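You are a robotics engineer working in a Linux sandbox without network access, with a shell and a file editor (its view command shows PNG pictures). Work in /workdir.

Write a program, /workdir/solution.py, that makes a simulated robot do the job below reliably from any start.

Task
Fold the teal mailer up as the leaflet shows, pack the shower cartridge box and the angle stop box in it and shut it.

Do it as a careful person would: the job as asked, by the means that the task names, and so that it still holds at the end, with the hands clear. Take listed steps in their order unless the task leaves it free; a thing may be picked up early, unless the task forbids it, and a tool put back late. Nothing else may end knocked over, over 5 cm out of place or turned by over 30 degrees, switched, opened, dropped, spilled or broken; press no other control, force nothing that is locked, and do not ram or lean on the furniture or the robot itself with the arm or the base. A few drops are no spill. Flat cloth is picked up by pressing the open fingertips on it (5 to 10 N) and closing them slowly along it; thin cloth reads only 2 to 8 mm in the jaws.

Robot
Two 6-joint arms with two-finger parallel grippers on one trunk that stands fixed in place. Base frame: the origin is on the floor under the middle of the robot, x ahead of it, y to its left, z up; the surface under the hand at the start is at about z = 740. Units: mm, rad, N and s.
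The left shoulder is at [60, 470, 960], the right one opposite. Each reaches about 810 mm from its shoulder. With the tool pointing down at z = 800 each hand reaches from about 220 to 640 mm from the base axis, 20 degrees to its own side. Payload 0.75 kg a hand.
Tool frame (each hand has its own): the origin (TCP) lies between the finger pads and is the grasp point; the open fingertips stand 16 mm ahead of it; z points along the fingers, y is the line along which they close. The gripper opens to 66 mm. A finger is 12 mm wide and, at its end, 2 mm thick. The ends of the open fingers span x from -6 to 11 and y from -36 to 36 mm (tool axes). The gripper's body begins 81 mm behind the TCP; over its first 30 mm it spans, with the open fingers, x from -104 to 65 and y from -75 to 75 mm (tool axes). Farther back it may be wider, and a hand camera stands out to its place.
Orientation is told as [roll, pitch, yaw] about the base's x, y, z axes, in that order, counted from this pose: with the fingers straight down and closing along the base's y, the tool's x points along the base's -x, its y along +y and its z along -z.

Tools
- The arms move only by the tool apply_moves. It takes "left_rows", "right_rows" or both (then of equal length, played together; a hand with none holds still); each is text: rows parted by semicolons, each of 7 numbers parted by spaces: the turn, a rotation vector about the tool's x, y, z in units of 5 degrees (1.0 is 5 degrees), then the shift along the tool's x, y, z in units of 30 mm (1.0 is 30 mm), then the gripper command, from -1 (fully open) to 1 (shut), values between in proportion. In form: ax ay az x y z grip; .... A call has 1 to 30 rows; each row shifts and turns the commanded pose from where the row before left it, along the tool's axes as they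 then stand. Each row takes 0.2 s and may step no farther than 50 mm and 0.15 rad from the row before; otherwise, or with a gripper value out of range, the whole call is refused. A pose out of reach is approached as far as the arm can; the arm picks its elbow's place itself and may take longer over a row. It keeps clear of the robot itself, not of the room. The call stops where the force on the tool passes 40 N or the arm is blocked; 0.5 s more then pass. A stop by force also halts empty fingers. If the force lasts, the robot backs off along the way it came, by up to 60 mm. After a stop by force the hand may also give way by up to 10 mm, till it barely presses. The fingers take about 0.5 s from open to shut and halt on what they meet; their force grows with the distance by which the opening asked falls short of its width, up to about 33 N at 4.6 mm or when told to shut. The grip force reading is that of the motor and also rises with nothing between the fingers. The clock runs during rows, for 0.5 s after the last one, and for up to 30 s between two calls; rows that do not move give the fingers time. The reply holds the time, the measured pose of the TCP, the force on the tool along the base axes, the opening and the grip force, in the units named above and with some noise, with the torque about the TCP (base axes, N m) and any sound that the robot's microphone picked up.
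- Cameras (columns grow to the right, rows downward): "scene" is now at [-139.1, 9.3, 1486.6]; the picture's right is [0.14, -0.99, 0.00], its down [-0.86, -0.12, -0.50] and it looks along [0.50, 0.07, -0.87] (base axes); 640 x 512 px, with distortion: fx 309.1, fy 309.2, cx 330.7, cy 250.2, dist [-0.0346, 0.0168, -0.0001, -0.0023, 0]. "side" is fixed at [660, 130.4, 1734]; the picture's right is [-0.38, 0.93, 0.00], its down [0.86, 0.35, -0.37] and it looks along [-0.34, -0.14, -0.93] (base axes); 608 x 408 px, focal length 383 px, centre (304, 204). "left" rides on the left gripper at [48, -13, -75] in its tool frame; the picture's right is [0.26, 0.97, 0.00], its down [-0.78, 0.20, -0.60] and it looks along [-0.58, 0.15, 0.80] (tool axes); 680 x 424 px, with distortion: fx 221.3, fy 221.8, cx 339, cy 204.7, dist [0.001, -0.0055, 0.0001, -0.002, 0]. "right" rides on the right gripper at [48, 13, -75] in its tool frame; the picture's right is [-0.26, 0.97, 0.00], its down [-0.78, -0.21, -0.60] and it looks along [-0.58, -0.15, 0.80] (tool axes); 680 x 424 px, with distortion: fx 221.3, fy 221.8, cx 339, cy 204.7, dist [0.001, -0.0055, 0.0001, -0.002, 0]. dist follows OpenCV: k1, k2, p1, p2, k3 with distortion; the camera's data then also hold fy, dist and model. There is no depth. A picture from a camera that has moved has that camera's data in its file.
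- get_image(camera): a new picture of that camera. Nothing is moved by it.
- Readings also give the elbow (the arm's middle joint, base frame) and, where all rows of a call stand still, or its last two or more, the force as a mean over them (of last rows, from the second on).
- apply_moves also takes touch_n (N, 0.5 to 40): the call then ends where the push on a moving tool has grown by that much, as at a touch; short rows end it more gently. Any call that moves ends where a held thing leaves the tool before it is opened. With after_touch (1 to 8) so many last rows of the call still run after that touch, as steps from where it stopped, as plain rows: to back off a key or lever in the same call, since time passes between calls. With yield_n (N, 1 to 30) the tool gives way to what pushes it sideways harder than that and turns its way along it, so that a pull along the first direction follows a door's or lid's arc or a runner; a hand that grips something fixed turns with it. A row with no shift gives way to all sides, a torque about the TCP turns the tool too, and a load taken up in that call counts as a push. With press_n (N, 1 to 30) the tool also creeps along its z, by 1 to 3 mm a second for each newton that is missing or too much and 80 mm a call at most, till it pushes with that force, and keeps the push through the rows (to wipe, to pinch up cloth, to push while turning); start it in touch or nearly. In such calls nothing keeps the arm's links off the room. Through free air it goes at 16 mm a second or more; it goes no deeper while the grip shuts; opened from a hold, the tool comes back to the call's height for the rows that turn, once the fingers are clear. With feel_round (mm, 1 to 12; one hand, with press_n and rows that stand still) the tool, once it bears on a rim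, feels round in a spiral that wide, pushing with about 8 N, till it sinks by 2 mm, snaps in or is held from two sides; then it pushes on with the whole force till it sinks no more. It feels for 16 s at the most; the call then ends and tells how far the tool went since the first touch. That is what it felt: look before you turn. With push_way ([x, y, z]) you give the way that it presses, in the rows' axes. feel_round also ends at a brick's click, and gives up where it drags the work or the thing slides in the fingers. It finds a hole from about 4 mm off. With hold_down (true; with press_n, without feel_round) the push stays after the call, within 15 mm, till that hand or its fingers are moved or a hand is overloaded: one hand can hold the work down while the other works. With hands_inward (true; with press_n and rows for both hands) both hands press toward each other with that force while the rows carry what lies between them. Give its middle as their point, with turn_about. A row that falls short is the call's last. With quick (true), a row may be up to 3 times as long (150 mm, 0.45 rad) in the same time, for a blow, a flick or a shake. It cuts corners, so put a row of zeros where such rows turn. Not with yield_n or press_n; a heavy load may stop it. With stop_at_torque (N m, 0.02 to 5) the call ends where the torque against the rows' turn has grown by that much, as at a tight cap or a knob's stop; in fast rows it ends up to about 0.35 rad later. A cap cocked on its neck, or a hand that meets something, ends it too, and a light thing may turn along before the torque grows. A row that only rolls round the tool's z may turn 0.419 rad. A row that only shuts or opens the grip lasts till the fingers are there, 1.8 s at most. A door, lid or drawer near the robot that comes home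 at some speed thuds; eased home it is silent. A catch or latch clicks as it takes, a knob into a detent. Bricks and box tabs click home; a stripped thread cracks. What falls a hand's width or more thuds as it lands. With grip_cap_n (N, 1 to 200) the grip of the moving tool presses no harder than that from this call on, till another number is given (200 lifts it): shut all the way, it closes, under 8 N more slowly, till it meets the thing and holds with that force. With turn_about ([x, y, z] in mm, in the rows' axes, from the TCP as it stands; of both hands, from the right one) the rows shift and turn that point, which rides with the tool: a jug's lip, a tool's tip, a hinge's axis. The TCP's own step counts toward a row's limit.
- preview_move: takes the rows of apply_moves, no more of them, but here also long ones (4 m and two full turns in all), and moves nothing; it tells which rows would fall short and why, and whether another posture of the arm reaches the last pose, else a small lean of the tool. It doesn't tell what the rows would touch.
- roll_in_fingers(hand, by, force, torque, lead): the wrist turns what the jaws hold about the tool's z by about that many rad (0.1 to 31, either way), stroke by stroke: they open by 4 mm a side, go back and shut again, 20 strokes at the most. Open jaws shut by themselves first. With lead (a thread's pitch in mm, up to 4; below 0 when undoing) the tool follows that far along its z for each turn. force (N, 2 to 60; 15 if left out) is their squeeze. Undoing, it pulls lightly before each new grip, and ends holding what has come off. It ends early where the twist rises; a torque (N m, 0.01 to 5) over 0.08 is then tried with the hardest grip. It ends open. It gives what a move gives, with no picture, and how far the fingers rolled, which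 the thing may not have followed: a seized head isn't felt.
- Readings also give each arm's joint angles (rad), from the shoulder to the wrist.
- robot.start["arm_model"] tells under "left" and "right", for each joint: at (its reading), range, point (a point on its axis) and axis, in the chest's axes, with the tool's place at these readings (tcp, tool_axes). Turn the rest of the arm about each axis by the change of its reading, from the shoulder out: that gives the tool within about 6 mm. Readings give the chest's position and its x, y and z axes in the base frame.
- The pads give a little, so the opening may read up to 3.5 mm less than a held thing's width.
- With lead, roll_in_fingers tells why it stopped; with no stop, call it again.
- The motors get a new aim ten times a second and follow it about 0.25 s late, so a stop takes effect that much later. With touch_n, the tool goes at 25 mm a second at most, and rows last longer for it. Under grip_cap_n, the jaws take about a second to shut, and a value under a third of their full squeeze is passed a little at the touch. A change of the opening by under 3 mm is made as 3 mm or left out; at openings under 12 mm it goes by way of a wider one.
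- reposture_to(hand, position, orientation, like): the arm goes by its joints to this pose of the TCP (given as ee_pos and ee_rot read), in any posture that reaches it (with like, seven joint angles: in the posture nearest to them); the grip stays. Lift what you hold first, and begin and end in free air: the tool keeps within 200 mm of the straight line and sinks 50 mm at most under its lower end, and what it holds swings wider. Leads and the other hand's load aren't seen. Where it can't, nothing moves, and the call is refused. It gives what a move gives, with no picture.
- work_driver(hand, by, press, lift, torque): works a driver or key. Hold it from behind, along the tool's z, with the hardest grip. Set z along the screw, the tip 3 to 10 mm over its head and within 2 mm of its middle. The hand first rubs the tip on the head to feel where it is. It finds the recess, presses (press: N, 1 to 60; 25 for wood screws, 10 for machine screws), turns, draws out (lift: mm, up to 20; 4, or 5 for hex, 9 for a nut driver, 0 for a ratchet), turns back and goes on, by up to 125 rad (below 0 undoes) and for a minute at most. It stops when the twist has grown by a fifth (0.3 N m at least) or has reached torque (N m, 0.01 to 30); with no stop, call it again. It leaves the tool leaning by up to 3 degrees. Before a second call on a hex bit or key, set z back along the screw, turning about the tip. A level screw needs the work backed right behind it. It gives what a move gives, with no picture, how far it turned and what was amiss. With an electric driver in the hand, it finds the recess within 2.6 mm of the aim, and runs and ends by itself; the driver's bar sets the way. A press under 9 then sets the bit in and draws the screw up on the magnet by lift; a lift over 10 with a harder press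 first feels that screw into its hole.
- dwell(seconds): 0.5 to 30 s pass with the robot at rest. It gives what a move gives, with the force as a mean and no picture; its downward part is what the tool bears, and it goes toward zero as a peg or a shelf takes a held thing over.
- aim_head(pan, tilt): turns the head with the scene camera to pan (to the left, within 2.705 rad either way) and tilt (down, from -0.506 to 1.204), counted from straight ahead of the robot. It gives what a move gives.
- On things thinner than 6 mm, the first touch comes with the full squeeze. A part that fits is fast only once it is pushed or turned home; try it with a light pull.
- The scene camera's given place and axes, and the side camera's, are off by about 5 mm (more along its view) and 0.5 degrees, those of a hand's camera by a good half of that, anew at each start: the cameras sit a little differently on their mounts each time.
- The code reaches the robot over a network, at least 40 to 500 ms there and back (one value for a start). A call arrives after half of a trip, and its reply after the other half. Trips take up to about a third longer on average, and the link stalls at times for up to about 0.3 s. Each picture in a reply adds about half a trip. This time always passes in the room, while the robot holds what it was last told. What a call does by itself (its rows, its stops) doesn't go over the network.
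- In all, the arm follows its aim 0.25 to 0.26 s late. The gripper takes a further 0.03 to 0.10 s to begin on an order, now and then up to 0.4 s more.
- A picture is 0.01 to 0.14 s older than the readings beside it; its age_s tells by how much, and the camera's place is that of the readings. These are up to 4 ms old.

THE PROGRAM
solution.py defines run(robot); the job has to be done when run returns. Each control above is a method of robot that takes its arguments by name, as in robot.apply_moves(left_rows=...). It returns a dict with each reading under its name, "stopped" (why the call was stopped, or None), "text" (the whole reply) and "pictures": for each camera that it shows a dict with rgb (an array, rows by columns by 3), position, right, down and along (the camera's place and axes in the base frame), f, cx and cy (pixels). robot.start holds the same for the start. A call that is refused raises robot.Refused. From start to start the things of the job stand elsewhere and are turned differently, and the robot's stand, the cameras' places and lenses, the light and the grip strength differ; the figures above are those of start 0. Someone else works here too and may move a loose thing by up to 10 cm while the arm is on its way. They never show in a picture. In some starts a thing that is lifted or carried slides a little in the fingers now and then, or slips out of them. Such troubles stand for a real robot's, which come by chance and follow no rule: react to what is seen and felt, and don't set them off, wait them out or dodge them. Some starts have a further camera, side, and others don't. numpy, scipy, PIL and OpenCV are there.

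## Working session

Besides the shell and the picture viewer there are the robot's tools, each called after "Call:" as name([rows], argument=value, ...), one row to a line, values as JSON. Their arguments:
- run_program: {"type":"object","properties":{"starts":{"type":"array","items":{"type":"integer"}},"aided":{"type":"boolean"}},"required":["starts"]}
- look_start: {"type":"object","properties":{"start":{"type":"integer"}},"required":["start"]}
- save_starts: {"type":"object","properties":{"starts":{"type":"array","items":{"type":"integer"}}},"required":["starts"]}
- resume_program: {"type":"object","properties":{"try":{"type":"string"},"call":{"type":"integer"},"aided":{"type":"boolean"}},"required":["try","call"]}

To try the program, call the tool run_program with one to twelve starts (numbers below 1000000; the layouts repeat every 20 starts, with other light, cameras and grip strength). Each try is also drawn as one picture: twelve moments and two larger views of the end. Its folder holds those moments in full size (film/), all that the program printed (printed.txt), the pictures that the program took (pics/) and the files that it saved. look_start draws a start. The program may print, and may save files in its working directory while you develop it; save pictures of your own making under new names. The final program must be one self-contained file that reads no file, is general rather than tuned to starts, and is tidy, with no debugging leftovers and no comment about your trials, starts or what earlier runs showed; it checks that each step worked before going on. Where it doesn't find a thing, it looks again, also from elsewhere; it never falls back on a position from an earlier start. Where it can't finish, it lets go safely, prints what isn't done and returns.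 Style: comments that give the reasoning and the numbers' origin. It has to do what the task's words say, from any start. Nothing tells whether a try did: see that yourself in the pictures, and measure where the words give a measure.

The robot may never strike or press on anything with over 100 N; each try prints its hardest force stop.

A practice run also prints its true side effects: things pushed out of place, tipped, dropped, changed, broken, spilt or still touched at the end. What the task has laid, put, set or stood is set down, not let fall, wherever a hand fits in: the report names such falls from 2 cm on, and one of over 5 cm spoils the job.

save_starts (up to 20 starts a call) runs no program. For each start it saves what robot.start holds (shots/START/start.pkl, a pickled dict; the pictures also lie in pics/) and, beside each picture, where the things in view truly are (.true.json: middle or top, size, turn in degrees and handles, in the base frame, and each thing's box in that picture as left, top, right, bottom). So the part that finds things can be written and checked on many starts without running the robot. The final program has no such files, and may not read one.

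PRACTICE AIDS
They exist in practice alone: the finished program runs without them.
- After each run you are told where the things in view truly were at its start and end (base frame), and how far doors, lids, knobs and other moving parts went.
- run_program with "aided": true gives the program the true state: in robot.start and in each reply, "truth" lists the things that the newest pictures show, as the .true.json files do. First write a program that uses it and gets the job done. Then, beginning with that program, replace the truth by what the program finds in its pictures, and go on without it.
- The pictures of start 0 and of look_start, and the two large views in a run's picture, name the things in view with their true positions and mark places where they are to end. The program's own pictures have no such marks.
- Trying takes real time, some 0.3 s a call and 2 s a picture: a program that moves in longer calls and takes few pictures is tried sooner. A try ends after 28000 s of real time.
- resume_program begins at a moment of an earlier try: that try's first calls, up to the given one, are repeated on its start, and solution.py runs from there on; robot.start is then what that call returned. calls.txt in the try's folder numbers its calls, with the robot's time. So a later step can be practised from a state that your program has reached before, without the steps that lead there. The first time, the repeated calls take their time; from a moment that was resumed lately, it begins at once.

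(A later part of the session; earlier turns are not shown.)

```bash
cd /workdir && sed -n 480,939p dev/f_job.py
```

```text
        for down in (2, 4, 6, 7):
            arm.follow([dict(p=shut - down * EZ, force=-min(3 * down, 10) * EZ, n=3)])
            self.say('seat', arm)
        arm.follow([dict(n=3)], grip_cap_n=4)
        self.say('soft', arm)
        arm.follow([dict(force=0 * EZ, n=2), dict(opening=16, n=3)])
        self.say('open', arm)
        arm.follow([dict(opening=50, n=3)])
        self.say('open', arm)
        self.lift_off(arm, by=90)
        if holder.force.any():
            self.unpin(holder)
        for name in ('outer', 'rim', 'inner'):
            sight.expect(name + END[side], 90, 3)
        for wall in ('front', 'back'):
            sight.expect(wall, 89, 2)

    def hold_ears(self, arm):
        """Press the two ears of the arm's own side down, which draws the front and back walls upright.

        A side flap cannot pass the wing of an upright back wall, so this stops at 83 degrees and gives the rest of the way.
        """
        sight, side = self.sight, arm.side
        X, Y, _ = sight.axes()
        R = self.abreast(arm, 25)
        arm.work_with(vec(19.5, 0, -20))  # the fingers' underside, 36 mm from their tips

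        def corners(upright):
            a, b = (sight.posed(wall + ' ear' + END[side], vec(side * 113, way * 98.5, CARD / 2), {wall: 88.5} if upright else {})[0]
                    for wall, way in (('back', 1), ('front', -1)))
            return np.r_[(a + b) / 2, (a - b) @ Y]

        start, end = corners(False), corners(True)
        # There the fingers' middles lie 19 mm farther apart than their pads. They close by 4 mm more
        # than the ears' corners come together, for what they slip.
        wide = min(start[3] - 19, OPEN)
        start[3], end[3] = wide, wide - (start[3] - end[3]) - 4
        arm.fly(arm.swing_way(start[:3] + 50 * EZ, R, opening=wide))
        arm.fly([dict(p=start[:3] + 6 * EZ)], within=1.5)
        arm.follow([dict(p=start[:3], force=-11 * EZ, n=4)])
        self.say('on ears', arm)
        way = [dict(p=state[:3], opening=state[3], n=2) for state in np.linspace(start, end, 5)[1:]]
        early = int(np.interp(83, (min(sight.angle('back'), 83), 88.5), (0.3, len(way) + 0.3)))
        for point in way[:early]:
            arm.follow([point])
            self.say('ears held', arm)
        return way[early:]

    # --- the two boxes
    def upright(self, arm, p, closing, lean=0):
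        """Tool axes for fingers that point down and close along `closing`, the wrist leaning forward by `lean`."""
        def awkward(R):
            roll = abs(arm.kin.posture(p, R)[5])
            return roll + 20 * (roll > 2.9) + R[0, 0] * lean / 3  # the bulky part goes to the side with room

        R = frame(rot(EY, lean) @ -EZ, closing)
        return min((R, R @ rot(EZ, 180)), key=awkward)

    def pick(self, box, arm):
        """Take a box across its width and bring it, low over the table, to its waiting spot."""
        sight, wide, aimed = self.sight, min(box.size[1] + 20, OPEN), None
        arm.work_with(TIP)
        for _ in range(6):
            walled = sight.fast and (np.abs(sight.axes() @ (box.p - sight.centre()))[:2] < (150, 110)).all()
            # The hand leans away from the robot's deck, the leaflet or the open lid.
            lean = -18 if walled else np.interp(box.p[0], (240, 320, 500, 580), (18, 0, 0, -18))
            R = self.upright(arm, box.p, box.R[:, 1], lean)
            p = box.p + R[:, 2] * (box.size[2] / 2 - 13 - abs(R[2, 1]) * wide / 3)
            if aimed and np.linalg.norm(p - aimed[0]) < 5 and abs(R[:, 0] @ aimed[1][:, 1]) < 0.1 and R[:, 1] @ aimed[1][:, 1] > 0:
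                break
            aimed = p, R
            arm.fly(arm.swing_way(p - R[:, 2] * 100, R, opening=wide) if np.linalg.norm(logm(R.T @ arm.R)) > 0.5 or np.linalg.norm(arm.p - p) > 110
                    else [dict(R=R, opening=wide)])
            arm.fly([dict(p=p - R[:, 2] * 45)], within=1.5)
            if not box.find(sight.view(arm.hand)):
                raise Trouble(f'the {box.name} is not where it was')
            self.say_box('seen', box)  # DEV
        else:
            raise Trouble(f'the {box.name} is not made out clearly')
        arm.fly([dict(p=p - R[:, 2] * 25, R=R), dict(p=p, step=9)])
        self.S['w'] = box.size[1]  # DEV
        arm.follow([dict(opening=0, n=12)], grip_cap_n=9)
        self.say('gripped', arm)
        arm.load = box
        # The pads have lined the box up with themselves and drawn it to their middle.
        tcp, R = arm.true_pose()
        box.R = frame(box.R[:, 2] - R[:, 1] * (R[:, 1] @ box.R[:, 2]), R[:, 1])
        box.p = box.p + R[:, 1] * (R[:, 1] @ (tcp - box.p))
        self.note_grip(arm)
        lift = 70 if walled else 18
        self.carry(arm, [dict(p=arm.p + lift * EZ, step=8)])
        spot = WAITING_SPOTS[arm.hand] + (box.size[2] / 2 + 18) * EZ
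        self.carry(arm, [dict(p=np.r_[spot[:2], arm.p[2]], R=frame(-EZ, R[:, 1]), step=14), dict(p=spot, step=14)])

    def note_grip(self, arm):
        """From now on the arm steers the box's middle."""
        tcp, R = arm.true_pose()
        arm.work_with((arm.load.p - tcp) @ R)
        arm.load.in_hand = R.T @ arm.load.R

    def carry(self, arm, way, within=None):
        self.check_grip(arm)
        arm.fly(way, within)
        self.check_grip(arm)
        self.say('carried', arm)

    def check_grip(self, arm):
        if abs(arm.gap() - arm.load.size[1]) > 6:
            raise Trouble(f'the {arm.load.name} is not in the fingers')

    def look_in_hand(self, arm):
        """See whether the box has slid in the fingers."""
        box, (tcp, R) = arm.load, arm.true_pose()
        box.p, box.R = tcp + R @ arm.tip, R @ box.in_hand
        if box.find_held(self.sight.view(arm.hand), tcp, R):
            self.note_grip(arm)
        self.say_box('in hand', box)  # DEV

    def landing(self, arm, spot):
        """Where the held box's middle must go to touch down and then settle flat on this spot."""
        box = arm.load
        R = arm.R @ box.in_hand
        corners = box.corners(np.zeros(3), R)
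        foot = corners[corners[:, 2].argmin()]
        axis = np.cross(R[:, 2], EZ) + 1e-9
        settled = rot(axis, np.degrees(np.arcsin(min(np.linalg.norm(axis), 1)))) @ foot
        return spot + settled * vec(1, 1, 0) - foot

    def set_down(self, arm, spot):
        box = arm.load
        self.look_in_hand(arm)
        p = self.landing(arm, spot)
        self.carry(arm, [dict(p=p + 9 * EZ, step=6)], within=1.5)
        self.carry(arm, [dict(p=p + 0.5 * EZ, step=2)])
        arm.load = None
        self.S['w'] = 0  # DEV
        arm.work_with(TIP)
        arm.follow([dict(opening=box.size[1] + 8, n=4)])
        self.say('let go', arm)
        back = -arm.R[:, 2]
        arm.fly([dict(p=arm.p + 25 * back, step=5), dict(p=arm.p + 25 * back + 70 * EZ)])

    def put_aside(self, box, arm):
        self.pick(box, arm)
        self.carry(arm, arm.swing_way(arm.p, self.upright(arm, arm.p, EY)))
        self.set_down(arm, WAITING_SPOTS[arm.hand])

    def make_room(self, box, arm):
        """Hands reach in low from the sides, so each box waits on a spot that they do not pass."""
        self.locate(box, arm)
        self.repeat(f'putting the {box.name} aside', lambda slack: np.linalg.norm((box.p - WAITING_SPOTS[arm.hand])[:2]) < 35 + 15 * slack,
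                    lambda: self.put_aside(box, arm), 4, look=lambda: self.locate(box, arm))

    def put_in(self, box, arm, x, closing):
        """Set a box down inside, x from the middle, the fingers closing along that axis of the mailer."""
        sight, side = self.sight, arm.side
        self.locate(box, arm)
        self.pick(box, arm)
        X, Y, _ = sight.axes()
        # The hand leans away from the upright lid and turns its bulky part away from it.
        R = frame(rot(X, 18) @ -EZ, sight.axes()[closing])
        R = max((R, R @ rot(EZ, 180)), key=lambda R: R[:, 0] @ (Y + side * X))
        self.carry(arm, arm.swing_way(arm.p, frame(-EZ, rot(EZ, -15 * side) @ R[:, 1])))
        self.carry(arm, [dict(p=sight.point(side * 185, -10, box.size[2] / 2 + 26), R=R, step=14)], within=2)
        self.look_in_hand(arm)
        spot = sight.point(x, 2, CARD)
        p = self.landing(arm, spot)
        # In one go over the wall, which is 54 mm high, and down again.
        self.carry(arm, [dict(p=np.r_[arm.p[:2], p[2] + 61], step=14), dict(p=p + 61 * EZ, step=14), dict(n=2), dict(p=p + 18 * EZ, step=10)])
        self.set_down(arm, spot)
        arm.fly([dict(p=sight.point(side * 190, -10, 130))])

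    def packed(self, box):
        # The space that leaves room for the wings, the tuck flap and the lid.
        return box.lies_within(self.views, self.sight.centre() + block((-78, 78), (-44, 48), (CARD, 46)) @ self.sight.axes())

    # --- the lid
    def seat_rims(self):
        """Press both rims down to their stops, where they leave the wings the most room."""
        sight = self.sight
        self.touch_down({arm: (sight.point(arm.side * 85, -5, 54), self.abreast(arm, 41)) for arm in self.arms}, 14, 56)
        self.say('seated', *self.arms)
        self.unpin(*self.arms)
        sight.settle({name + end: angle for name, angle in (('rim', 94), ('inner', 85)) for end in END.values()})

    def steady(self, arm, x, push):
        """Hold the box down by the rim on the arm's own side, the fingers low and clear of the wing."""
        X = self.sight.axes()[0] * arm.side
        spot = self.sight.point(arm.side * x, -20, 54)
        aim = spot + X * (push - 14) * 0.3  # a harder push sends the fingertips that much farther in
        for _ in range(4):
            self.touch_down({arm: (aim, self.abreast(arm, 20))}, push, 46)
            self.say('steady', arm)
            off = arm.where() - spot
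            if abs(off @ X) < 1.9 and off[2] > -8:
                return
            aim = aim - 0.7 * np.clip(off @ X, -3, 3) * X
            self.unpin(arm)
        raise Trouble('the fingers do not find the rim')

    def twist(self, arm, panel, point, inward, top, hold):
        """Grip a flap by its faces and turn it about its crease with the wrist.

        point, inward: where the fingertips go and the way they point, on the flat blank.
        """
        sight = self.sight
        p, Q = sight.posed(panel, point, {panel: top / 2})
        held = min((frame(inward, way) for way in (EZ, -EZ)), key=lambda R: abs(arm.kin.posture(p, Q @ R)[5]))

        def pose(angle, back=0):
            p, Q = sight.posed(panel, point - back * held[:, 2], {panel: angle})
            return dict(p=p, R=Q @ held)

        start, rest = sight.angle(panel), top - spring(top)
        arm.work_with(TIP)
        arm.fly(arm.swing_way(**pose(start, 70), opening=36))
        arm.fly([pose(start)], within=1.5)
        arm.follow([dict(opening=0, n=4)], grip_cap_n=200)
        self.say('gripped', arm)
        for part in np.array_split(np.linspace(start, top, 27), 3):
            arm.follow([pose(angle) for angle in part])
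            self.say('twist %.0f' % part[-1], arm)
        self.hold(hold)
        arm.follow([pose(angle) for angle in np.linspace(top, rest, 12)])
        self.say('back', arm)
        arm.fly([dict(opening=20, n=3), pose(rest, 70)])
        sight.expect(panel, rest, 5)
        self.say('free')

    def fold_wing(self, arm):
        side, wing = arm.side, 'wing' + END[arm.side]
        top = 162 if self.sight.angle(wing) > 70 else 159  # a little farther if it has been tried before
        self.twist(arm, wing, vec(side * 113, 170, CARD / 2), vec(-side * sind(20), -cosd(20), 0), top, 30)

    def start_tuck(self, arm):
        side = arm.side
        self.twist(arm, 'tuck', vec(side * 62, 229, CARD / 2), vec(-side * cosd(10), -sind(10), 0), 100, 60)

    def push_lid(self, arm, top, push, hold):
        """Push the lid down to `top` with the shut fingertips and hold it there."""
        sight = self.sight
        R, rest = self.abreast(arm, 75), sight.angle('lid')

        def touch(angle, clear=0):
            # While the lid is steep, its top edge meets the fingers' flank, 7 mm out from their tips.
            p, Q = sight.posed('lid', vec(arm.side * 4, 186, -clear - np.interp(angle, (0, 20, 80), (7, 3, 1.2))), {'lid': angle})
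            return dict(p=p, force=Q[:, 2] * push * np.clip((angle - rest) / 15, 0, 1))

        arm.work_with(TIP)
        first = touch(rest, 10)['p']
        # The way behind the upright lid leads over the tuck flap's top.
        above = first + arm.side * 35 * sight.axes()[0] + np.interp(rest, (0, 45), (75, 50)) * EZ
        arm.fly([dict(p=np.r_[arm.p[:2], max(arm.p[2], above[2])])])
        arm.fly(arm.swing_way(above, R, opening=0))
        arm.fly([dict(p=first)], within=2)
        for part in np.array_split(np.linspace(rest, top, 30), 4):
            arm.follow([touch(angle) for angle in part])
            self.say('lid %.0f' % part[-1], arm)
        arm.insist(1.5, 8)
        self.say('insisted', arm)
        self.hold(hold)
        arm.follow([dict(touch(angle), force=0 * EZ) for angle in np.linspace(top, 30 if top < 90 else 80, 12)])
        arm.fly([dict(p=arm.p + 70 * EZ)])
        self.say('off')

    def steer_tuck(self, arm, bend=121):
        """Take the corner of lid and tuck flap between the fingertips and lead the flap in behind the front wall."""
        sight = self.sight
        X, Y, _ = sight.axes()
        x = -arm.side * 26  # beside the thumb notch, and near the other hand, lest the push turn the box
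        upright, rests = self.abreast(arm, 75), (sight.angle('lid'), sight.angle('tuck'))

        def straddle(lid, tuck, clear=0):
            angles = {'lid': lid, 'tuck': tuck}
            a, A = sight.posed('lid', vec(x, 162, 0), angles)
            b, B = sight.posed('tuck', vec(x, 229, 0), angles)
            R = rot(X, np.degrees(np.arctan2((a - b) @ EZ, (a - b) @ Y))) @ upright
            return dict(p=(a + b) / 2 - (1.2 + clear) * R[:, 2], R=R, opening=min(np.linalg.norm(a - b), OPEN),
                        force=A[:, 2] * 2 * (lid > rests[0]) + B[:, 2] * 4 * strain(tuck, rests[1]))

        def follow_up(lid, y, roll, opening, push):
            p, Q = sight.posed('lid', vec(x, y, -1.2), {'lid': lid})
            return dict(p=p - rot(X, roll) @ Y * opening / 2, R=rot(X, roll) @ upright, opening=opening, force=Q[:, 2] * push, n=3)

        arm.work_with(TIP)
        first = straddle(*rests, 10)
        arm.fly(arm.swing_way(first['p'] + 40 * EZ, first['R'], opening=first['opening']))
        arm.fly([dict(p=first['p'])], within=2)
        stages = [rests, (52, rests[1] + 5), (52, 80), (52, 100), (54, bend), (61, bend), (66, bend), (72, bend - 2)]
        for a, b in zip(stages, stages[1:]):
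            arm.follow([straddle(*angles) for angles in np.linspace(a, b, 6)[1:]], grip_cap_n=200)
            self.say('steer %s' % np.array(b), arm)
            if not arm.insist(1.5, 6):
                self.say('insisted', arm)
        # The flap is now behind the wall. The front finger leaves it, and the rear one takes the lid on down.
        for stage in ((72, 162, 10, 40, 3), (72, 166, 0, 54, 3), (75, 176, 0, OPEN, 3), (79, 176, 0, OPEN, 4), (83, 176, 0, OPEN, 5), (86, 176, 0, OPEN, 5)):
            arm.follow([follow_up(*stage)])
            self.say('follow %s' % (stage,), arm)
        self.hold(15)
        self.lift_off(arm)
        sight.expect('lid', 85, 8)
        sight.expect('tuck', 91, 8)
        self.say('off')

    # --- the steps, each tried until the pictures show it done
    def let_go(self):
        """Take all force off, put down what is held, and back both hands out the way they point."""
        for arm in self.arms:
            try:
                if arm.load and abs(arm.gap() - arm.load.size[1]) < 6:
                    spot = WAITING_SPOTS[arm.hand]
                    self.carry(arm, [dict(p=np.r_[arm.p[:2], TABLE + 90]), dict(p=spot + 90 * EZ), dict(p=spot + 45 * EZ)])
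                    self.set_down(arm, spot)
            except Trouble as trouble:
                print(trouble)
            arm.load = None
            arm.work_with(TIP)
            arm.from_here()
            clear = arm.p - 45 * arm.R[:, 2]
            ways = [[dict(force=0 * EZ, opening=arm.gap(), n=2), dict(opening=min(arm.gap() + 12, OPEN), n=3)]]
            if arm.p[2] < TABLE + 145:
                ways += [[dict(p=clear, step=10)], [dict(p=np.r_[clear[:2], max(clear[2], TABLE + 150)])]]
            for way in ways:
                try:
                    arm.follow(way)
                except Trouble as trouble:
                    print(trouble)

    def repeat(self, what, done, act, tries, look=None):
        """done(slack) tells whether the step is done; after the last try a little less will do."""
        for _ in range(tries):
            if done(0):
                return
            try:
                act()
            except Trouble as trouble:
                print(f'{what}: {trouble}')
                self.troubled = True
                self.let_go()
            (look or self.survey)()
            self.note(what)  # DEV
        if not done(1):
            raise Trouble(what + ' did not work')

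    def put_back(self):
        """Bring the mailer back to its working pose if it has wandered."""
        sight, least, self.troubled = self.sight, int(not self.troubled), False
        move = self.drag_box if 'front' in sight.fast else self.slide if sight.angle('front') > 60 else self.drag_blank
        try:
            if not any(arm.force.any() for arm in self.arms):
                self.repeat('putting the mailer back', lambda slack: self.placed(max(slack, least)), move, 4)
        except Trouble as trouble:
            print(trouble)

    def step(self, what, done, act, tries):
        def attempt():
            self.put_back()
            act()

        self.repeat(what, done, attempt, tries)

    def bent(self, least, *panels):
        return lambda slack: all(self.sight.angle(panel) >= least - 4 * slack for panel in panels)

    def pinch_front(self):
        sight = self.sight
        start = max(sight.angle('front'), 0)
        self.pinch(self.right, sight.point(74, -51.5, 0), -sight.axes()[1], 50.5, start, 40 if start < 4 else 52, 1, self.left)
        sight.expect('front', 5 if start < 4 else 20, 10)

    def pinch_side(self, arm):
        sight, side = self.sight, arm.side
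        self.pinch(arm, sight.point(side * 148, -22, 0), sight.axes()[0] * side, 51.8, 0, 36, -side)
        for name, angle in (('outer', 2), ('rim', 2), ('inner', 8)):
            sight.expect(name + END[side], angle, 2 + angle / 3)

    def fold_side(self, arm, holder):
        sight, side = self.sight, arm.side
        names = [name + END[side] for name in ('outer', 'rim', 'inner')]

        def lifted(slack):
            return self.side_edge(side, map(sight.angle, names))[0][2] > TABLE + 4 - 2 * slack

        def pin():
            self.pin(holder, -side * 45, -22, sight.axes()[0] * side, 72, 15, -1)

        def stand():
            self.make_room(self.boxes[side > 0], arm)
            pin()
            self.raise_side(arm, holder)
            self.unpin(holder)

        def roll():
            if sight.angle('outer' + END[-side]) > 60:
                pin()
                self.roll_side(arm, holder, [])
            else:
                self.roll_side(arm, holder, self.hold_ears(holder))

        self.step('lifting the edge of the%s side' % END[side], lifted, lambda: self.pinch_side(arm), 6)
        self.step('raising the%s outer wall' % END[side], self.bent(38, names[0]), stand, 4)
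        self.step('rolling the%s inner wall in' % END[side], self.bent(78, *names), roll, 4)
        sight.settle({name + END[side]: 89.5 for name in ('outer', 'rim', 'inner', 'front ear', 'back ear')})

    def fold_box(self):
        left, right = self.arms
        self.find_blank()
        for arm in self.arms:
            self.calibrate(arm)
        for box, arm in zip(self.boxes, self.arms):
            self.make_room(box, arm)
        self.survey()
        self.repeat('placing the blank', self.placed, self.drag_blank, 14)
        self.step('lifting the front wall', self.bent(19, 'front'), self.pinch_front, 10)
        self.step('raising the front wall', self.bent(70, 'front'), lambda: self.push_front(right, left, 133), 3)
        self.step('lifting the back wall', self.bent(14, 'back'), lambda: self.start_back(right, left), 3)
        self.step('raising the back wall', self.bent(70, 'back'), lambda: self.push_back(right, left, 133), 3)
        for arm, holder in ((right, left), (left, right)):
            ears = [wall + ' ear' + END[arm.side] for wall in ('front', 'back')]
            self.step('folding the%s ears in' % END[arm.side], self.bent(72, *ears), lambda: self.push_ears(arm, holder), 3)
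        for arm, holder in ((right, left), (left, right)):
            self.fold_side(arm, holder)
        self.sight.settle({'front': 89.5, 'back': 89.5})
        self.seat_rims()
        self.survey()

    def pack(self):
        for box, arm, x, closing in zip(self.boxes, self.arms, (-29, 46), (1, 0)):
            self.step(f'packing the {box.name}', lambda slack: self.packed(box), lambda: self.put_in(box, arm, x, closing), 5)

    def shut_box(self):
        left, right = self.arms
        sight = self.sight

        def held(holder, x, push, act):
            self.steady(holder, x, push)
            act()
            self.unpin(holder)

        def crease_lid():
            self.push_lid(left, 82, 3, 30)
            sight.expect('lid', 48, 5)

        def close_lid():
            lid, tuck = sight.angle('lid'), sight.angle('tuck')
            if lid > 68 or tuck > 85:
                self.park(right)
                self.push_lid(left, 91, 5, 30)
                sight.expect('lid', 90, 5)
            elif tuck < 44:
                held(right, 85, 14, lambda: self.start_tuck(left))
            elif lid < 38:
                held(right, 90.4, 18, crease_lid)
            else:
                held(right, 90.4, 18, lambda: self.steer_tuck(left))

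        for arm, holder in ((right, left), (left, right)):
            self.step('folding the%s wing' % END[arm.side], self.bent(90, 'wing' + END[arm.side]),
                      lambda: held(holder, 85, 14, lambda: self.fold_wing(arm)), 3)
        self.step('shutting the lid', lambda slack: sight.angle('lid') > 89 - 3 * slack and sight.angle('tuck') > 75, close_lid, 9)
```

```bash
cd /workdir && cat dev/d_sight.py
```

```text
# ------------------------------------------------------------------ seeing
BLUR = 1.1  # px: the cameras' own softness and the smoothing against their grain
WORKTOP = block((180, 680), (-520, 520), (TABLE, TABLE + 35))


def look_up(image, uv):
    return cv2.remap(image, uv[..., 0].astype(np.float32), uv[..., 1].astype(np.float32), cv2.INTER_LINEAR)


def across(uv, normal, steps):
    return uv[:, None] + normal[:, None] * steps[:, None]


def camera_pose(picture):
    axes = np.array([picture['right'], picture['down'], picture['along']], float).T
    return np.array(picture['position'], float), Rotation.from_matrix(axes).as_matrix()


class View:
    """A picture freed of lens distortion, with its camera's pose."""

    def __init__(self, camera, picture):
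        self.camera = camera
        self.given = self.p, self.R = camera_pose(picture)
        self.f, self.c = vec(picture['f'], picture.get('fy', picture['f'])), vec(picture['cx'], picture['cy'])
        K = np.array([[self.f[0], 0, self.c[0]], [0, self.f[1], self.c[1]], [0, 0, 1]])
        dist = np.array(picture.get('dist', np.zeros(5)), float)
        self.rgb = cv2.undistort(np.ascontiguousarray(picture['rgb'], np.uint8), K, dist)
        self.shape = self.rgb.shape[:2]
        inside = cv2.undistort(np.full(self.shape, 255, np.uint8), K, dist)
        self.usable = (cv2.erode(inside, np.ones((3, 3), np.uint8), borderValue=0) > 250).astype(np.float32)
        self.soft = cv2.GaussianBlur(self.rgb.astype(np.float32), (0, 0), 0.7)
        red, green = self.soft[..., 0], self.soft[..., 1]
        # Green less red, over their sum, is about +0.3 on the card, -0.2 on wood and 0 on the
        # robot. The plain difference places a blurred edge truly; black pixels tell nothing.
        self.teal = green - red
        self.evidence = np.clip((self.teal - 0.08 * (green + red)) / 6, -1, 1) * self.usable

    def local(self, P):
        return (P - self.p) @ self.R

    def pixel(self, P):
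        Q = self.local(P)
        return Q[..., :2] / np.maximum(Q[..., 2:], 5) * self.f + self.c

    def rays(self, uv):
        return np.c_[(np.reshape(uv, (-1, 2)) - self.c) / self.f, np.ones(np.size(uv) // 2)] @ self.R.T

    def at_height(self, uv, z):
        rays = self.rays(uv)
        return self.p + rays * (z - self.p[2]) / rays[:, 2:]

    def cover(self, bodies):
        """Mask of the pixels that these convex bodies cover."""
        mask, near = np.zeros(self.shape, np.uint8), 8
        for corners in bodies:
            Q = self.local(corners)
            behind, ahead = Q[Q[:, 2] < near, None], Q[None, Q[:, 2] >= near]
            if ahead.size:
                cut = behind + (ahead - behind) * (near - behind[..., 2:]) / (ahead - behind)[..., 2:]
                Q = np.r_[ahead[0], cut.reshape(-1, 3)]
                outline = cv2.convexHull(((Q[:, :2] / Q[:, 2:] * self.f + self.c) * 16).astype(np.int32))
                cv2.fillConvexPoly(mask, outline, 1, cv2.LINE_8, 4)
        return mask

    def ignore(self, bodies, margin):
        self.usable[cv2.dilate(self.cover(bodies), np.ones((2 * margin + 1,) * 2, np.uint8)) > 0] = 0
        self.evidence *= self.usable

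    def cast(self, uv, R, t):
        """How deep these pixels see into the posed mailer, and whether they see teal."""
        rays = np.float32(self.rays(uv).T)
        depth, teal = np.full(rays.shape[1], np.inf, np.float32), np.zeros(rays.shape[1], np.float32)
        for (planes, faces), Q, p in zip(PLANES, R, t):
            normals = planes[:, :3] @ Q.T
            slope = np.float32(normals) @ rays + np.float32(1e-9)
            reach = np.float32(planes[:, 3] + normals @ (p - self.p))[:, None] / slope
            entry = np.where(slope < 0, reach, 0)
            near = entry.max(0)
            hit = (near < np.where(slope > 0, reach, depth).min(0)) & (near > 0)
            depth[hit], teal[hit] = near[hit], faces[entry[:, hit].argmax(0)]
        return depth.reshape(uv.shape[:-1]), teal.reshape(uv.shape[:-1])

    def edges(self, R, t):
        """Samples where the posed mailer shows an end of the teal.

        Gives their panels, places, pixels, normals, lengths (px) and the pattern of teal across them.
        """
        panel, P, along = SAMPLES
        P, along = np.einsum('nij,nj->ni', R[panel], P) + t[panel], np.einsum('nij,nj->ni', R[panel], along)
        uv, distance = self.pixel(P), self.local(P)[:, 2]
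        d = self.pixel(P + along / 2) - self.pixel(P - along / 2)
        length = np.linalg.norm(d, axis=1) + 1e-9
        normal = d[:, ::-1] * vec(1, -1) / length[:, None]
        depth, teal = self.cast(across(uv, normal, vec(-0.05, 0.05)), R, t)
        keep = np.flatnonzero((teal[:, 0] != teal[:, 1]) & (depth.min(1) > distance - 1.5) & (distance > 20)
                              & (look_up(self.usable, across(uv, normal, vec(-4, 0, 4))).min(1) > 0.99))
        fine = np.arange(-6, 6, 0.5) + 0.25
        blur = np.exp(-0.5 * ((fine[:, None] - np.arange(-4, 5)) / BLUR) ** 2)
        pattern = self.cast(across(uv[keep], normal[keep], fine), R, t)[1] @ (blur / blur.sum(0))
        clear = np.ptp(pattern, axis=1) > 0.55  # slits and far cut edges are too thin to show
        return *(part[keep[clear]] for part in (panel, P, uv, normal, length)), pattern[clear]

    def edge_offsets(self, uv, normal, pattern, reach):
        """How far along each normal the pattern shows in the picture (nan if not within reach)."""
        if not len(uv):
            return np.zeros(0)
        pattern = pattern - pattern.mean(1, keepdims=True)
        strength = np.linalg.norm(pattern, axis=1, keepdims=True)
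        line = across(uv, normal, np.arange(-reach - 5, reach + 6.0))
        seen, usable, evidence = (sliding_window_view(look_up(image, line), 9, 1) for image in (self.teal, self.usable, self.evidence))
        likeness = np.einsum('nsk,nk->ns', seen, pattern) / strength / (3 * seen.std(2) + 1e-3)
        a, b, c = likeness[:, :-2], likeness[:, 1:-1], likeness[:, 2:]
        # A peak counts if it has the pattern's shape and runs from teal to something else.
        valid = (usable.min(2) > 0.99) & (evidence.max(2) > 0.7) & (seen.min(2) < 0.35 * seen.max(2))
        peak = (b > a) & (b >= c) & (b > 0.8) & valid[:, 1:-1]
        offset = np.where(peak, np.arange(-reach, reach + 1) + (c - a) / np.maximum(4 * b - 2 * a - 2 * c, 1e-6), 1e9)
        offset = offset[np.arange(len(uv)), np.abs(offset).argmin(1)]
        return np.where(offset < 1e8, offset, np.nan)

    def agreement(self, bodies):
        """Teal pixels less other pixels within these bodies' silhouette."""
        mask = self.cover(bodies)
        return cv2.mean(self.evidence, mask)[0] * cv2.countNonZero(mask)


class Sight:
    """A Kalman filter over all that the pictures tell.

    Its state (mm, degrees): per arm six encoder offsets and the hand camera's error on its
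    mount; the head camera's error; the mailer's x, y, yaw and its sixteen crease angles.
    """
    FIRST = {'left': 0, 'right': 12, 'scene': 24}
    XY, ANGLES = 30, 32

    def __init__(self, bot):
        self.bot = bot
        # The maker's figures: tips 2 to 6 degrees off, mostly at the wrist; the head camera
        # 5 mm and 0.5 degrees off, a hand camera a good half of that.
        arm = [1, 0.6, 0.6, 3, 2, 2] + [3] * 3 + [0.3] * 3
        self.x = np.zeros(self.ANGLES + len(PANELS))
        self.P = np.diag(np.r_[arm, arm, [6] * 3, [0.5] * 3, [0.01] * (2 + len(PANELS))] ** 2)
        self.x[self.XY] = 400
        self.mounts, self.fast, self.seen = {}, set(), self.x.copy()
        for arm in bot.arms:
            (p, R), (cp, cR) = arm.read_pose(), camera_pose(bot.reading['pictures'][arm.hand])
            self.mounts[arm.hand] = R.T @ (cp - p), R.T @ cR

    # --- the mailer as now believed
    def centre(self):
        return vec(*self.x[self.XY:self.ANGLES], TABLE)

    def yaw(self):
        return self.x[self.ANGLES]

    def axes(self):
        return rot(EZ, self.yaw()).T

    def point(self, x, y, z):
        return self.centre() + vec(x, y, z) @ self.axes()

    def angle(self, panel):
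        return self.x[self.ANGLES + INDEX[panel]]

    def panels(self, x=None):
        x = self.x if x is None else x
        return place_panels(x[self.XY], x[self.XY + 1], x[self.ANGLES:])

    def bodies(self, x=None):
        return [corners @ R.T + t for corners, R, t in zip(CORNERS, *self.panels(x)[:2])]

    def posed(self, panel, point, angles):
        """Where a point of the blank would be at these crease angles, and its panel's rotation."""
        x = self.x.copy()
        for name, angle in angles.items():
            x[self.ANGLES + INDEX[name]] = angle
        R, t = (part[INDEX[panel]] for part in self.panels(x)[:2])
        return R @ point + t, R

    def reset(self, i, value, spread):
        self.P[i, :] = self.P[:, i] = 0
        self.x[i], self.P[i, i] = value, spread ** 2

    def expect(self, panel, angle, spread):
        self.reset(self.ANGLES + INDEX[panel], angle, spread)

    def expect_place(self, p, yaw, mm, degrees):
        self.reset(self.XY, p[0], mm)
        self.reset(self.XY + 1, p[1], mm)
        self.expect('floor', yaw, degrees)

    def settle(self, angles):
        """These creases are held by the fold from now on."""
        for panel, angle in angles.items():
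            self.expect(panel, angle, 0.5)
        self.fast |= set(angles)

    def loosen(self):
        """Any step may shift the mailer a little; folded creases sag, flat ones take a slight set."""
        creases = [0 if name in self.fast else 4 if self.angle(name) > 15 else 1 for name in list(PANELS)[1:]]
        i = np.arange(self.XY, len(self.x))
        self.P[i, i] += vec(6, 6, 2.5, *creases) ** 2

    # --- pictures
    def view(self, camera):
        view = View(camera, self.bot.picture(camera))
        if camera != 'scene':
            shift, turn = self.mounts[camera]
            tool = view.R @ turn.T
            view.joints = self.bot.arm(camera).read_joints((view.p - tool @ shift, tool))
        self.aim(view, self.x)
        view.ignore([DECK], 3)
        for arm in self.bot.arms:
            view.ignore(*((arm.fingers(), 8) if arm.hand == camera else (arm.fingers() + arm.links(), 3)))
        return view

    def aim(self, view, x):
        """Pose the view's camera for state x; returns how its shift and turn (rad) follow x."""
        i, B = self.FIRST[view.camera], np.zeros((6, len(x)))
        if view.camera == 'scene':
            tool, (p, R) = np.eye(3), view.given
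        else:
            tcp, tool, axes, points = self.bot.arm(view.camera).kin.forward(view.joints + np.radians(x[i:i + 6]))
            shift, turn = self.mounts[view.camera]
            p, R = tcp + tool @ shift, tool @ turn
            B[:, i:i + 6] = np.radians(np.r_[np.cross(axes, p - points).T, axes.T])
            i += 6
        view.p, view.R = p + tool @ x[i:i + 3], expm(tool @ np.radians(x[i + 3:i + 6])) @ R
        B[:3, i:i + 3], B[3:, i + 3:i + 6] = tool, np.radians(tool)
        return B

    def match(self, view, x, reach):
        """Offsets (px) from the model's edges to the picture's, how they follow x, and their weights."""
        B = self.aim(view, x)
        R, t, axes, points = self.panels(x)
        panel, P, uv, normal, length, pattern = view.edges(R, t)
        C, n = view.local(P), normal * view.f
        pull = np.c_[n, -(n * C[:, :2]).sum(1) / C[:, 2]] / C[:, 2:] @ view.R.T
        J = -np.c_[pull, np.cross(P - view.p, pull)] @ B
        J[:, self.XY:self.ANGLES] = pull[:, :2]
        J[:, self.ANGLES:] = np.radians(np.einsum('nj,nkj->nk', pull, np.cross(axes, P[:, None] - points))) * CARRIED[panel]
        # Neighbouring samples err alike, so 20 px of edge count as one.
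        return view.edge_offsets(uv, normal, pattern, reach), J, np.minimum(length, 6) / 20, uv, panel

    def fit(self, views, x):
        """Robust Gauss-Newton from x, with a shrinking search; returns state, information, hits and their share."""
        prior = np.linalg.inv(self.P)
        for reach in (30, 20, 12, 8, 5, 4, 3, 3):
            offset, J, worth = (np.concatenate(part) for part in list(zip(*(self.match(view, x, reach) for view in views)))[:3])
            share, found = worth[np.abs(offset) < 1.5].sum() / max(worth.sum(), 1e-6), np.isfinite(offset)
            offset, J, worth = offset[found], J[found], worth[found]
            step, scale = np.zeros(len(x)), max(reach / 4, 1)
            for _ in range(4):
                weight = worth / (1 + ((offset - J @ step) / scale) ** 2) ** 2 / scale ** 2
                information = J.T @ (J * weight[:, None]) + prior
                step = np.linalg.solve(information, J.T @ (weight * offset) + prior @ (self.x - x))
            x = x + step
        return x, information, int((np.abs(offset) < 1.5).sum()), share

    def believe(self, x, P):
        self.x, self.P, self.seen = x.copy(), (P + P.T) / 2, x.copy()
        for arm in self.bot.arms:
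            i = self.FIRST[arm.hand]
            arm.offsets = np.radians(x[i:i + 6])

    def accept(self, views, x, information, hits, share, least):
        """Take a fit in, if it explains enough of the edges."""
        self.bot.debug_fit(views, x, hits, share)  # DEV
        good = share >= least and hits >= 40 * len(views)
        if good:
            self.believe(x, np.linalg.inv(information))
        for view in views:
            self.aim(view, self.x)
        return good

    def confirms(self, view):
        """Whether the picture shows the mailer just where it is believed to be."""
        offset, _, worth = self.match(view, self.x, 3)[:3]
        return worth[np.abs(offset) < 1.5].sum() > 0.75 * worth.sum()

    def calibrate(self, camera):
        """Fit one picture of a camera whose pose is still in doubt, from several guesses at it."""
        views, spread, random = [self.view(camera)], np.linalg.cholesky(self.P), np.random.default_rng(0)
        fits = []
        for i in range(12):
            fits.append(self.fit(views, self.x + spread @ random.normal(size=len(self.x)) * (i > 0)))
            if fits[-1][3] > 0.9:
                break
        return self.accept(views, *max(fits, key=lambda f: f[2] * f[3] - (f[0] - self.x) @ np.linalg.solve(self.P, f[0] - self.x)), 0.7)

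    def search(self, view, yaws):
        """Slide the mailer's silhouette over the head camera's picture, at each of these yaws."""
        best, evidence = (-np.inf,), np.pad(view.evidence * view.cover([WORKTOP, WORKTOP + 170 * EZ]), 100)
        for yaw in yaws:
            x = self.x.copy()
            x[self.ANGLES] = yaw
            mask = view.cover(self.bodies(x))
            left, top, width, height = cv2.boundingRect(mask)
            shape = np.pad(mask[top:top + height, left:left + width], 5)
            # Teal inside counts for it, teal in a band around it against it.
            template = np.float32(2.0 * shape - cv2.dilate(shape, np.ones((11, 11), np.uint8)))
            _, score, _, place = cv2.minMaxLoc(cv2.matchTemplate(evidence, template, cv2.TM_CCORR))
            best = max(best, (score, yaw, *(vec(*place) - 95 - (left, top))))
        hub = self.point(*HUB)
        shift = view.at_height(view.pixel(hub) + best[2:], TABLE)[0] - hub
        self.expect_place(self.centre() + shift, best[1], 15, 5)

    def scan(self, views, x):
        """Swing each loose crease through its range; keep what fits the silhouettes clearly better."""
        for view in views:
            self.aim(view, x)

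        def score(i, angle):
            bodies = self.bodies(np.r_[x[:i], angle, x[i + 1:]])
            return sum(view.agreement(bodies) for view in views) - 1.5 * abs(angle - x[i])

        changed = False
        for name in list(PANELS)[1:]:
            i = self.ANGLES + INDEX[name]
            if name not in self.fast:
                best, angle = max((score(i, angle), angle) for angle in range(0, 110, 6))
                if best > score(i, x[i]) + 60:
                    x[i], changed = angle, True
                    self.expect(name, angle, 10)
        return changed

    def fits(self, views):
        """A fit from the present belief, and further ones as long as the silhouettes call for other angles."""
        found = [self.fit(views, self.x)]
        while len(views) > 1 and len(found) < 4:
            x = found[-1][0].copy()
            if not self.scan(views, x):
                break
            found.append(self.fit(views, x))
        return found

    def find(self, views, least, anywhere=False):
        """Bring the mailer's state up to date from these views, the head camera's first.

        The last step may have worked or not, and it may have pushed the mailer away: the best fit decides.
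        """
        expected, fits = (self.x, self.P), []
        stepped = [name for name in list(PANELS)[1:] if name not in self.fast
                   and abs((self.x - self.seen)[self.ANGLES + INDEX[name]]) > 5]
        for searching in (anywhere, True):
            for undone in ([], stepped)[:1 + bool(stepped)]:
                self.x, self.P = expected[0].copy(), expected[1].copy()
                for name in undone:
                    self.expect(name, self.seen[self.ANGLES + INDEX[name]], 10)
                yaws = self.yaw() + (np.arange(0, 360, 4) if anywhere else np.arange(-88, 89, 4))
                for _ in range(2 * searching):
                    self.search(views[0], yaws)
                fits += self.fits(views)
                best = max(fits, key=lambda fit: fit[2] * fit[3])
                if best[3] > 0.9:
                    break
            if best[3] > max(least, 0.72):
                break
        self.x, self.P = expected
        return self.accept(views, *best, least)


class Box:
    """A thing to pack: a cuboid that its colour tells from the wood."""
    WAYS = np.array([heading(a)[:2] for a in range(0, 360, 12)]).T

    def __init__(self, name, size, tint):
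        """tint: weights for red, green and blue whose sum is above zero on this box alone."""
        self.name, self.size, self.tint = name, vec(*size), vec(*tint)
        self.p = self.R = None

    def corners(self, p, R):
        return p + block(*[(-0.5, 0.5)] * 3) * self.size @ R.T

    def patches(self, view, zone):
        """Pixels of the largest patches of its colour that show within a convex zone."""
        mask = cv2.medianBlur(np.uint8(view.soft @ self.tint * view.usable > 12) & view.cover([zone]), 3)
        # The label may cut a patch in two, 12 mm apart.
        gap = int(12 * view.f[0] / max(view.p[2] - zone[:, 2].mean(), 120)) + 1
        labels = cv2.connectedComponents(cv2.dilate(mask, np.ones((gap, gap), np.uint8)))[1] * mask
        areas = np.bincount(labels.ravel())[1:]
        return [np.argwhere(labels == i + 1)[:, ::-1] for i in np.argsort(-areas)[:3] if areas[i] > 20]

    def fit(self, view, patch, pose, guess):
        """Match how far the patch and the cuboid reach in thirty directions; gives the misfit, place and axes."""
        seen = (patch @ self.WAYS).max(0) + 0.5
        scale = 1.5 + view.f[0] / view.local(pose(guess)[0])[2]  # px: the blur, and 1 mm for the rounded corners

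        def misfit(x):
            return (seen - (view.pixel(self.corners(*pose(x))) @ self.WAYS).max(0)) / scale

        # Parts may be hidden, so in the end it counts for little where the patch falls short.
        rough = least_squares(misfit, guess, max_nfev=20)
        fine = least_squares(lambda x: np.maximum(misfit(x), np.tanh(misfit(x))), rough.x, max_nfev=20)
        return np.mean(fine.fun ** 2), *pose(fine.x)

    def find(self, view):
        """Look for it lying on the table. The head camera places it within 30 mm, a hand's within 2."""
        def pose(x):
            return vec(*x[:2], TABLE + self.size[2] / 2), rot(EZ, x[2])

        return self.take([self.fit(view, patch, pose, vec(*view.at_height(patch.mean(0), TABLE + self.size[2])[0, :2], yaw))
                          for patch in self.patches(view, WORKTOP) for yaw in range(0, 180, 45)])

    def find_held(self, view, p, R):
        """Look for it between the jaws, where it can only have slid along the pads or swung between them."""
        def pose(x):
            return self.p + R @ vec(x[0], 0, x[1]), rot(R[:, 1], x[2]) @ self.R

        patches = self.patches(view, p + block((-70, 40), (-30, 30), (-10, 70)) @ R.T)[:1]
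        return self.take([self.fit(view, patch, pose, vec(0, 0, swing)) for patch in patches for swing in (0, -20, 20)])

    def lies_within(self, views, space):
        """Whether two cameras or more see it, and none sees it stick out of this convex space."""
        middle = space.mean(0)
        inside = [view.cover([space])[patch[:, 1], patch[:, 0]].mean()
                  for view in views for patch in self.patches(view, middle + (space - middle) * vec(1.6, 1.6, 3))[:1]]
        self.inside = inside  # DEV
        return len(inside) > 1 and min(inside) > 0.95

    def take(self, fits):
        misfit, p, R = min(fits, key=lambda fit: fit[0], default=(np.inf, None, None))
        self.misfit = misfit  # DEV
        if misfit < 0.7:
            self.p, self.R = p, R
        return misfit < 0.7
```

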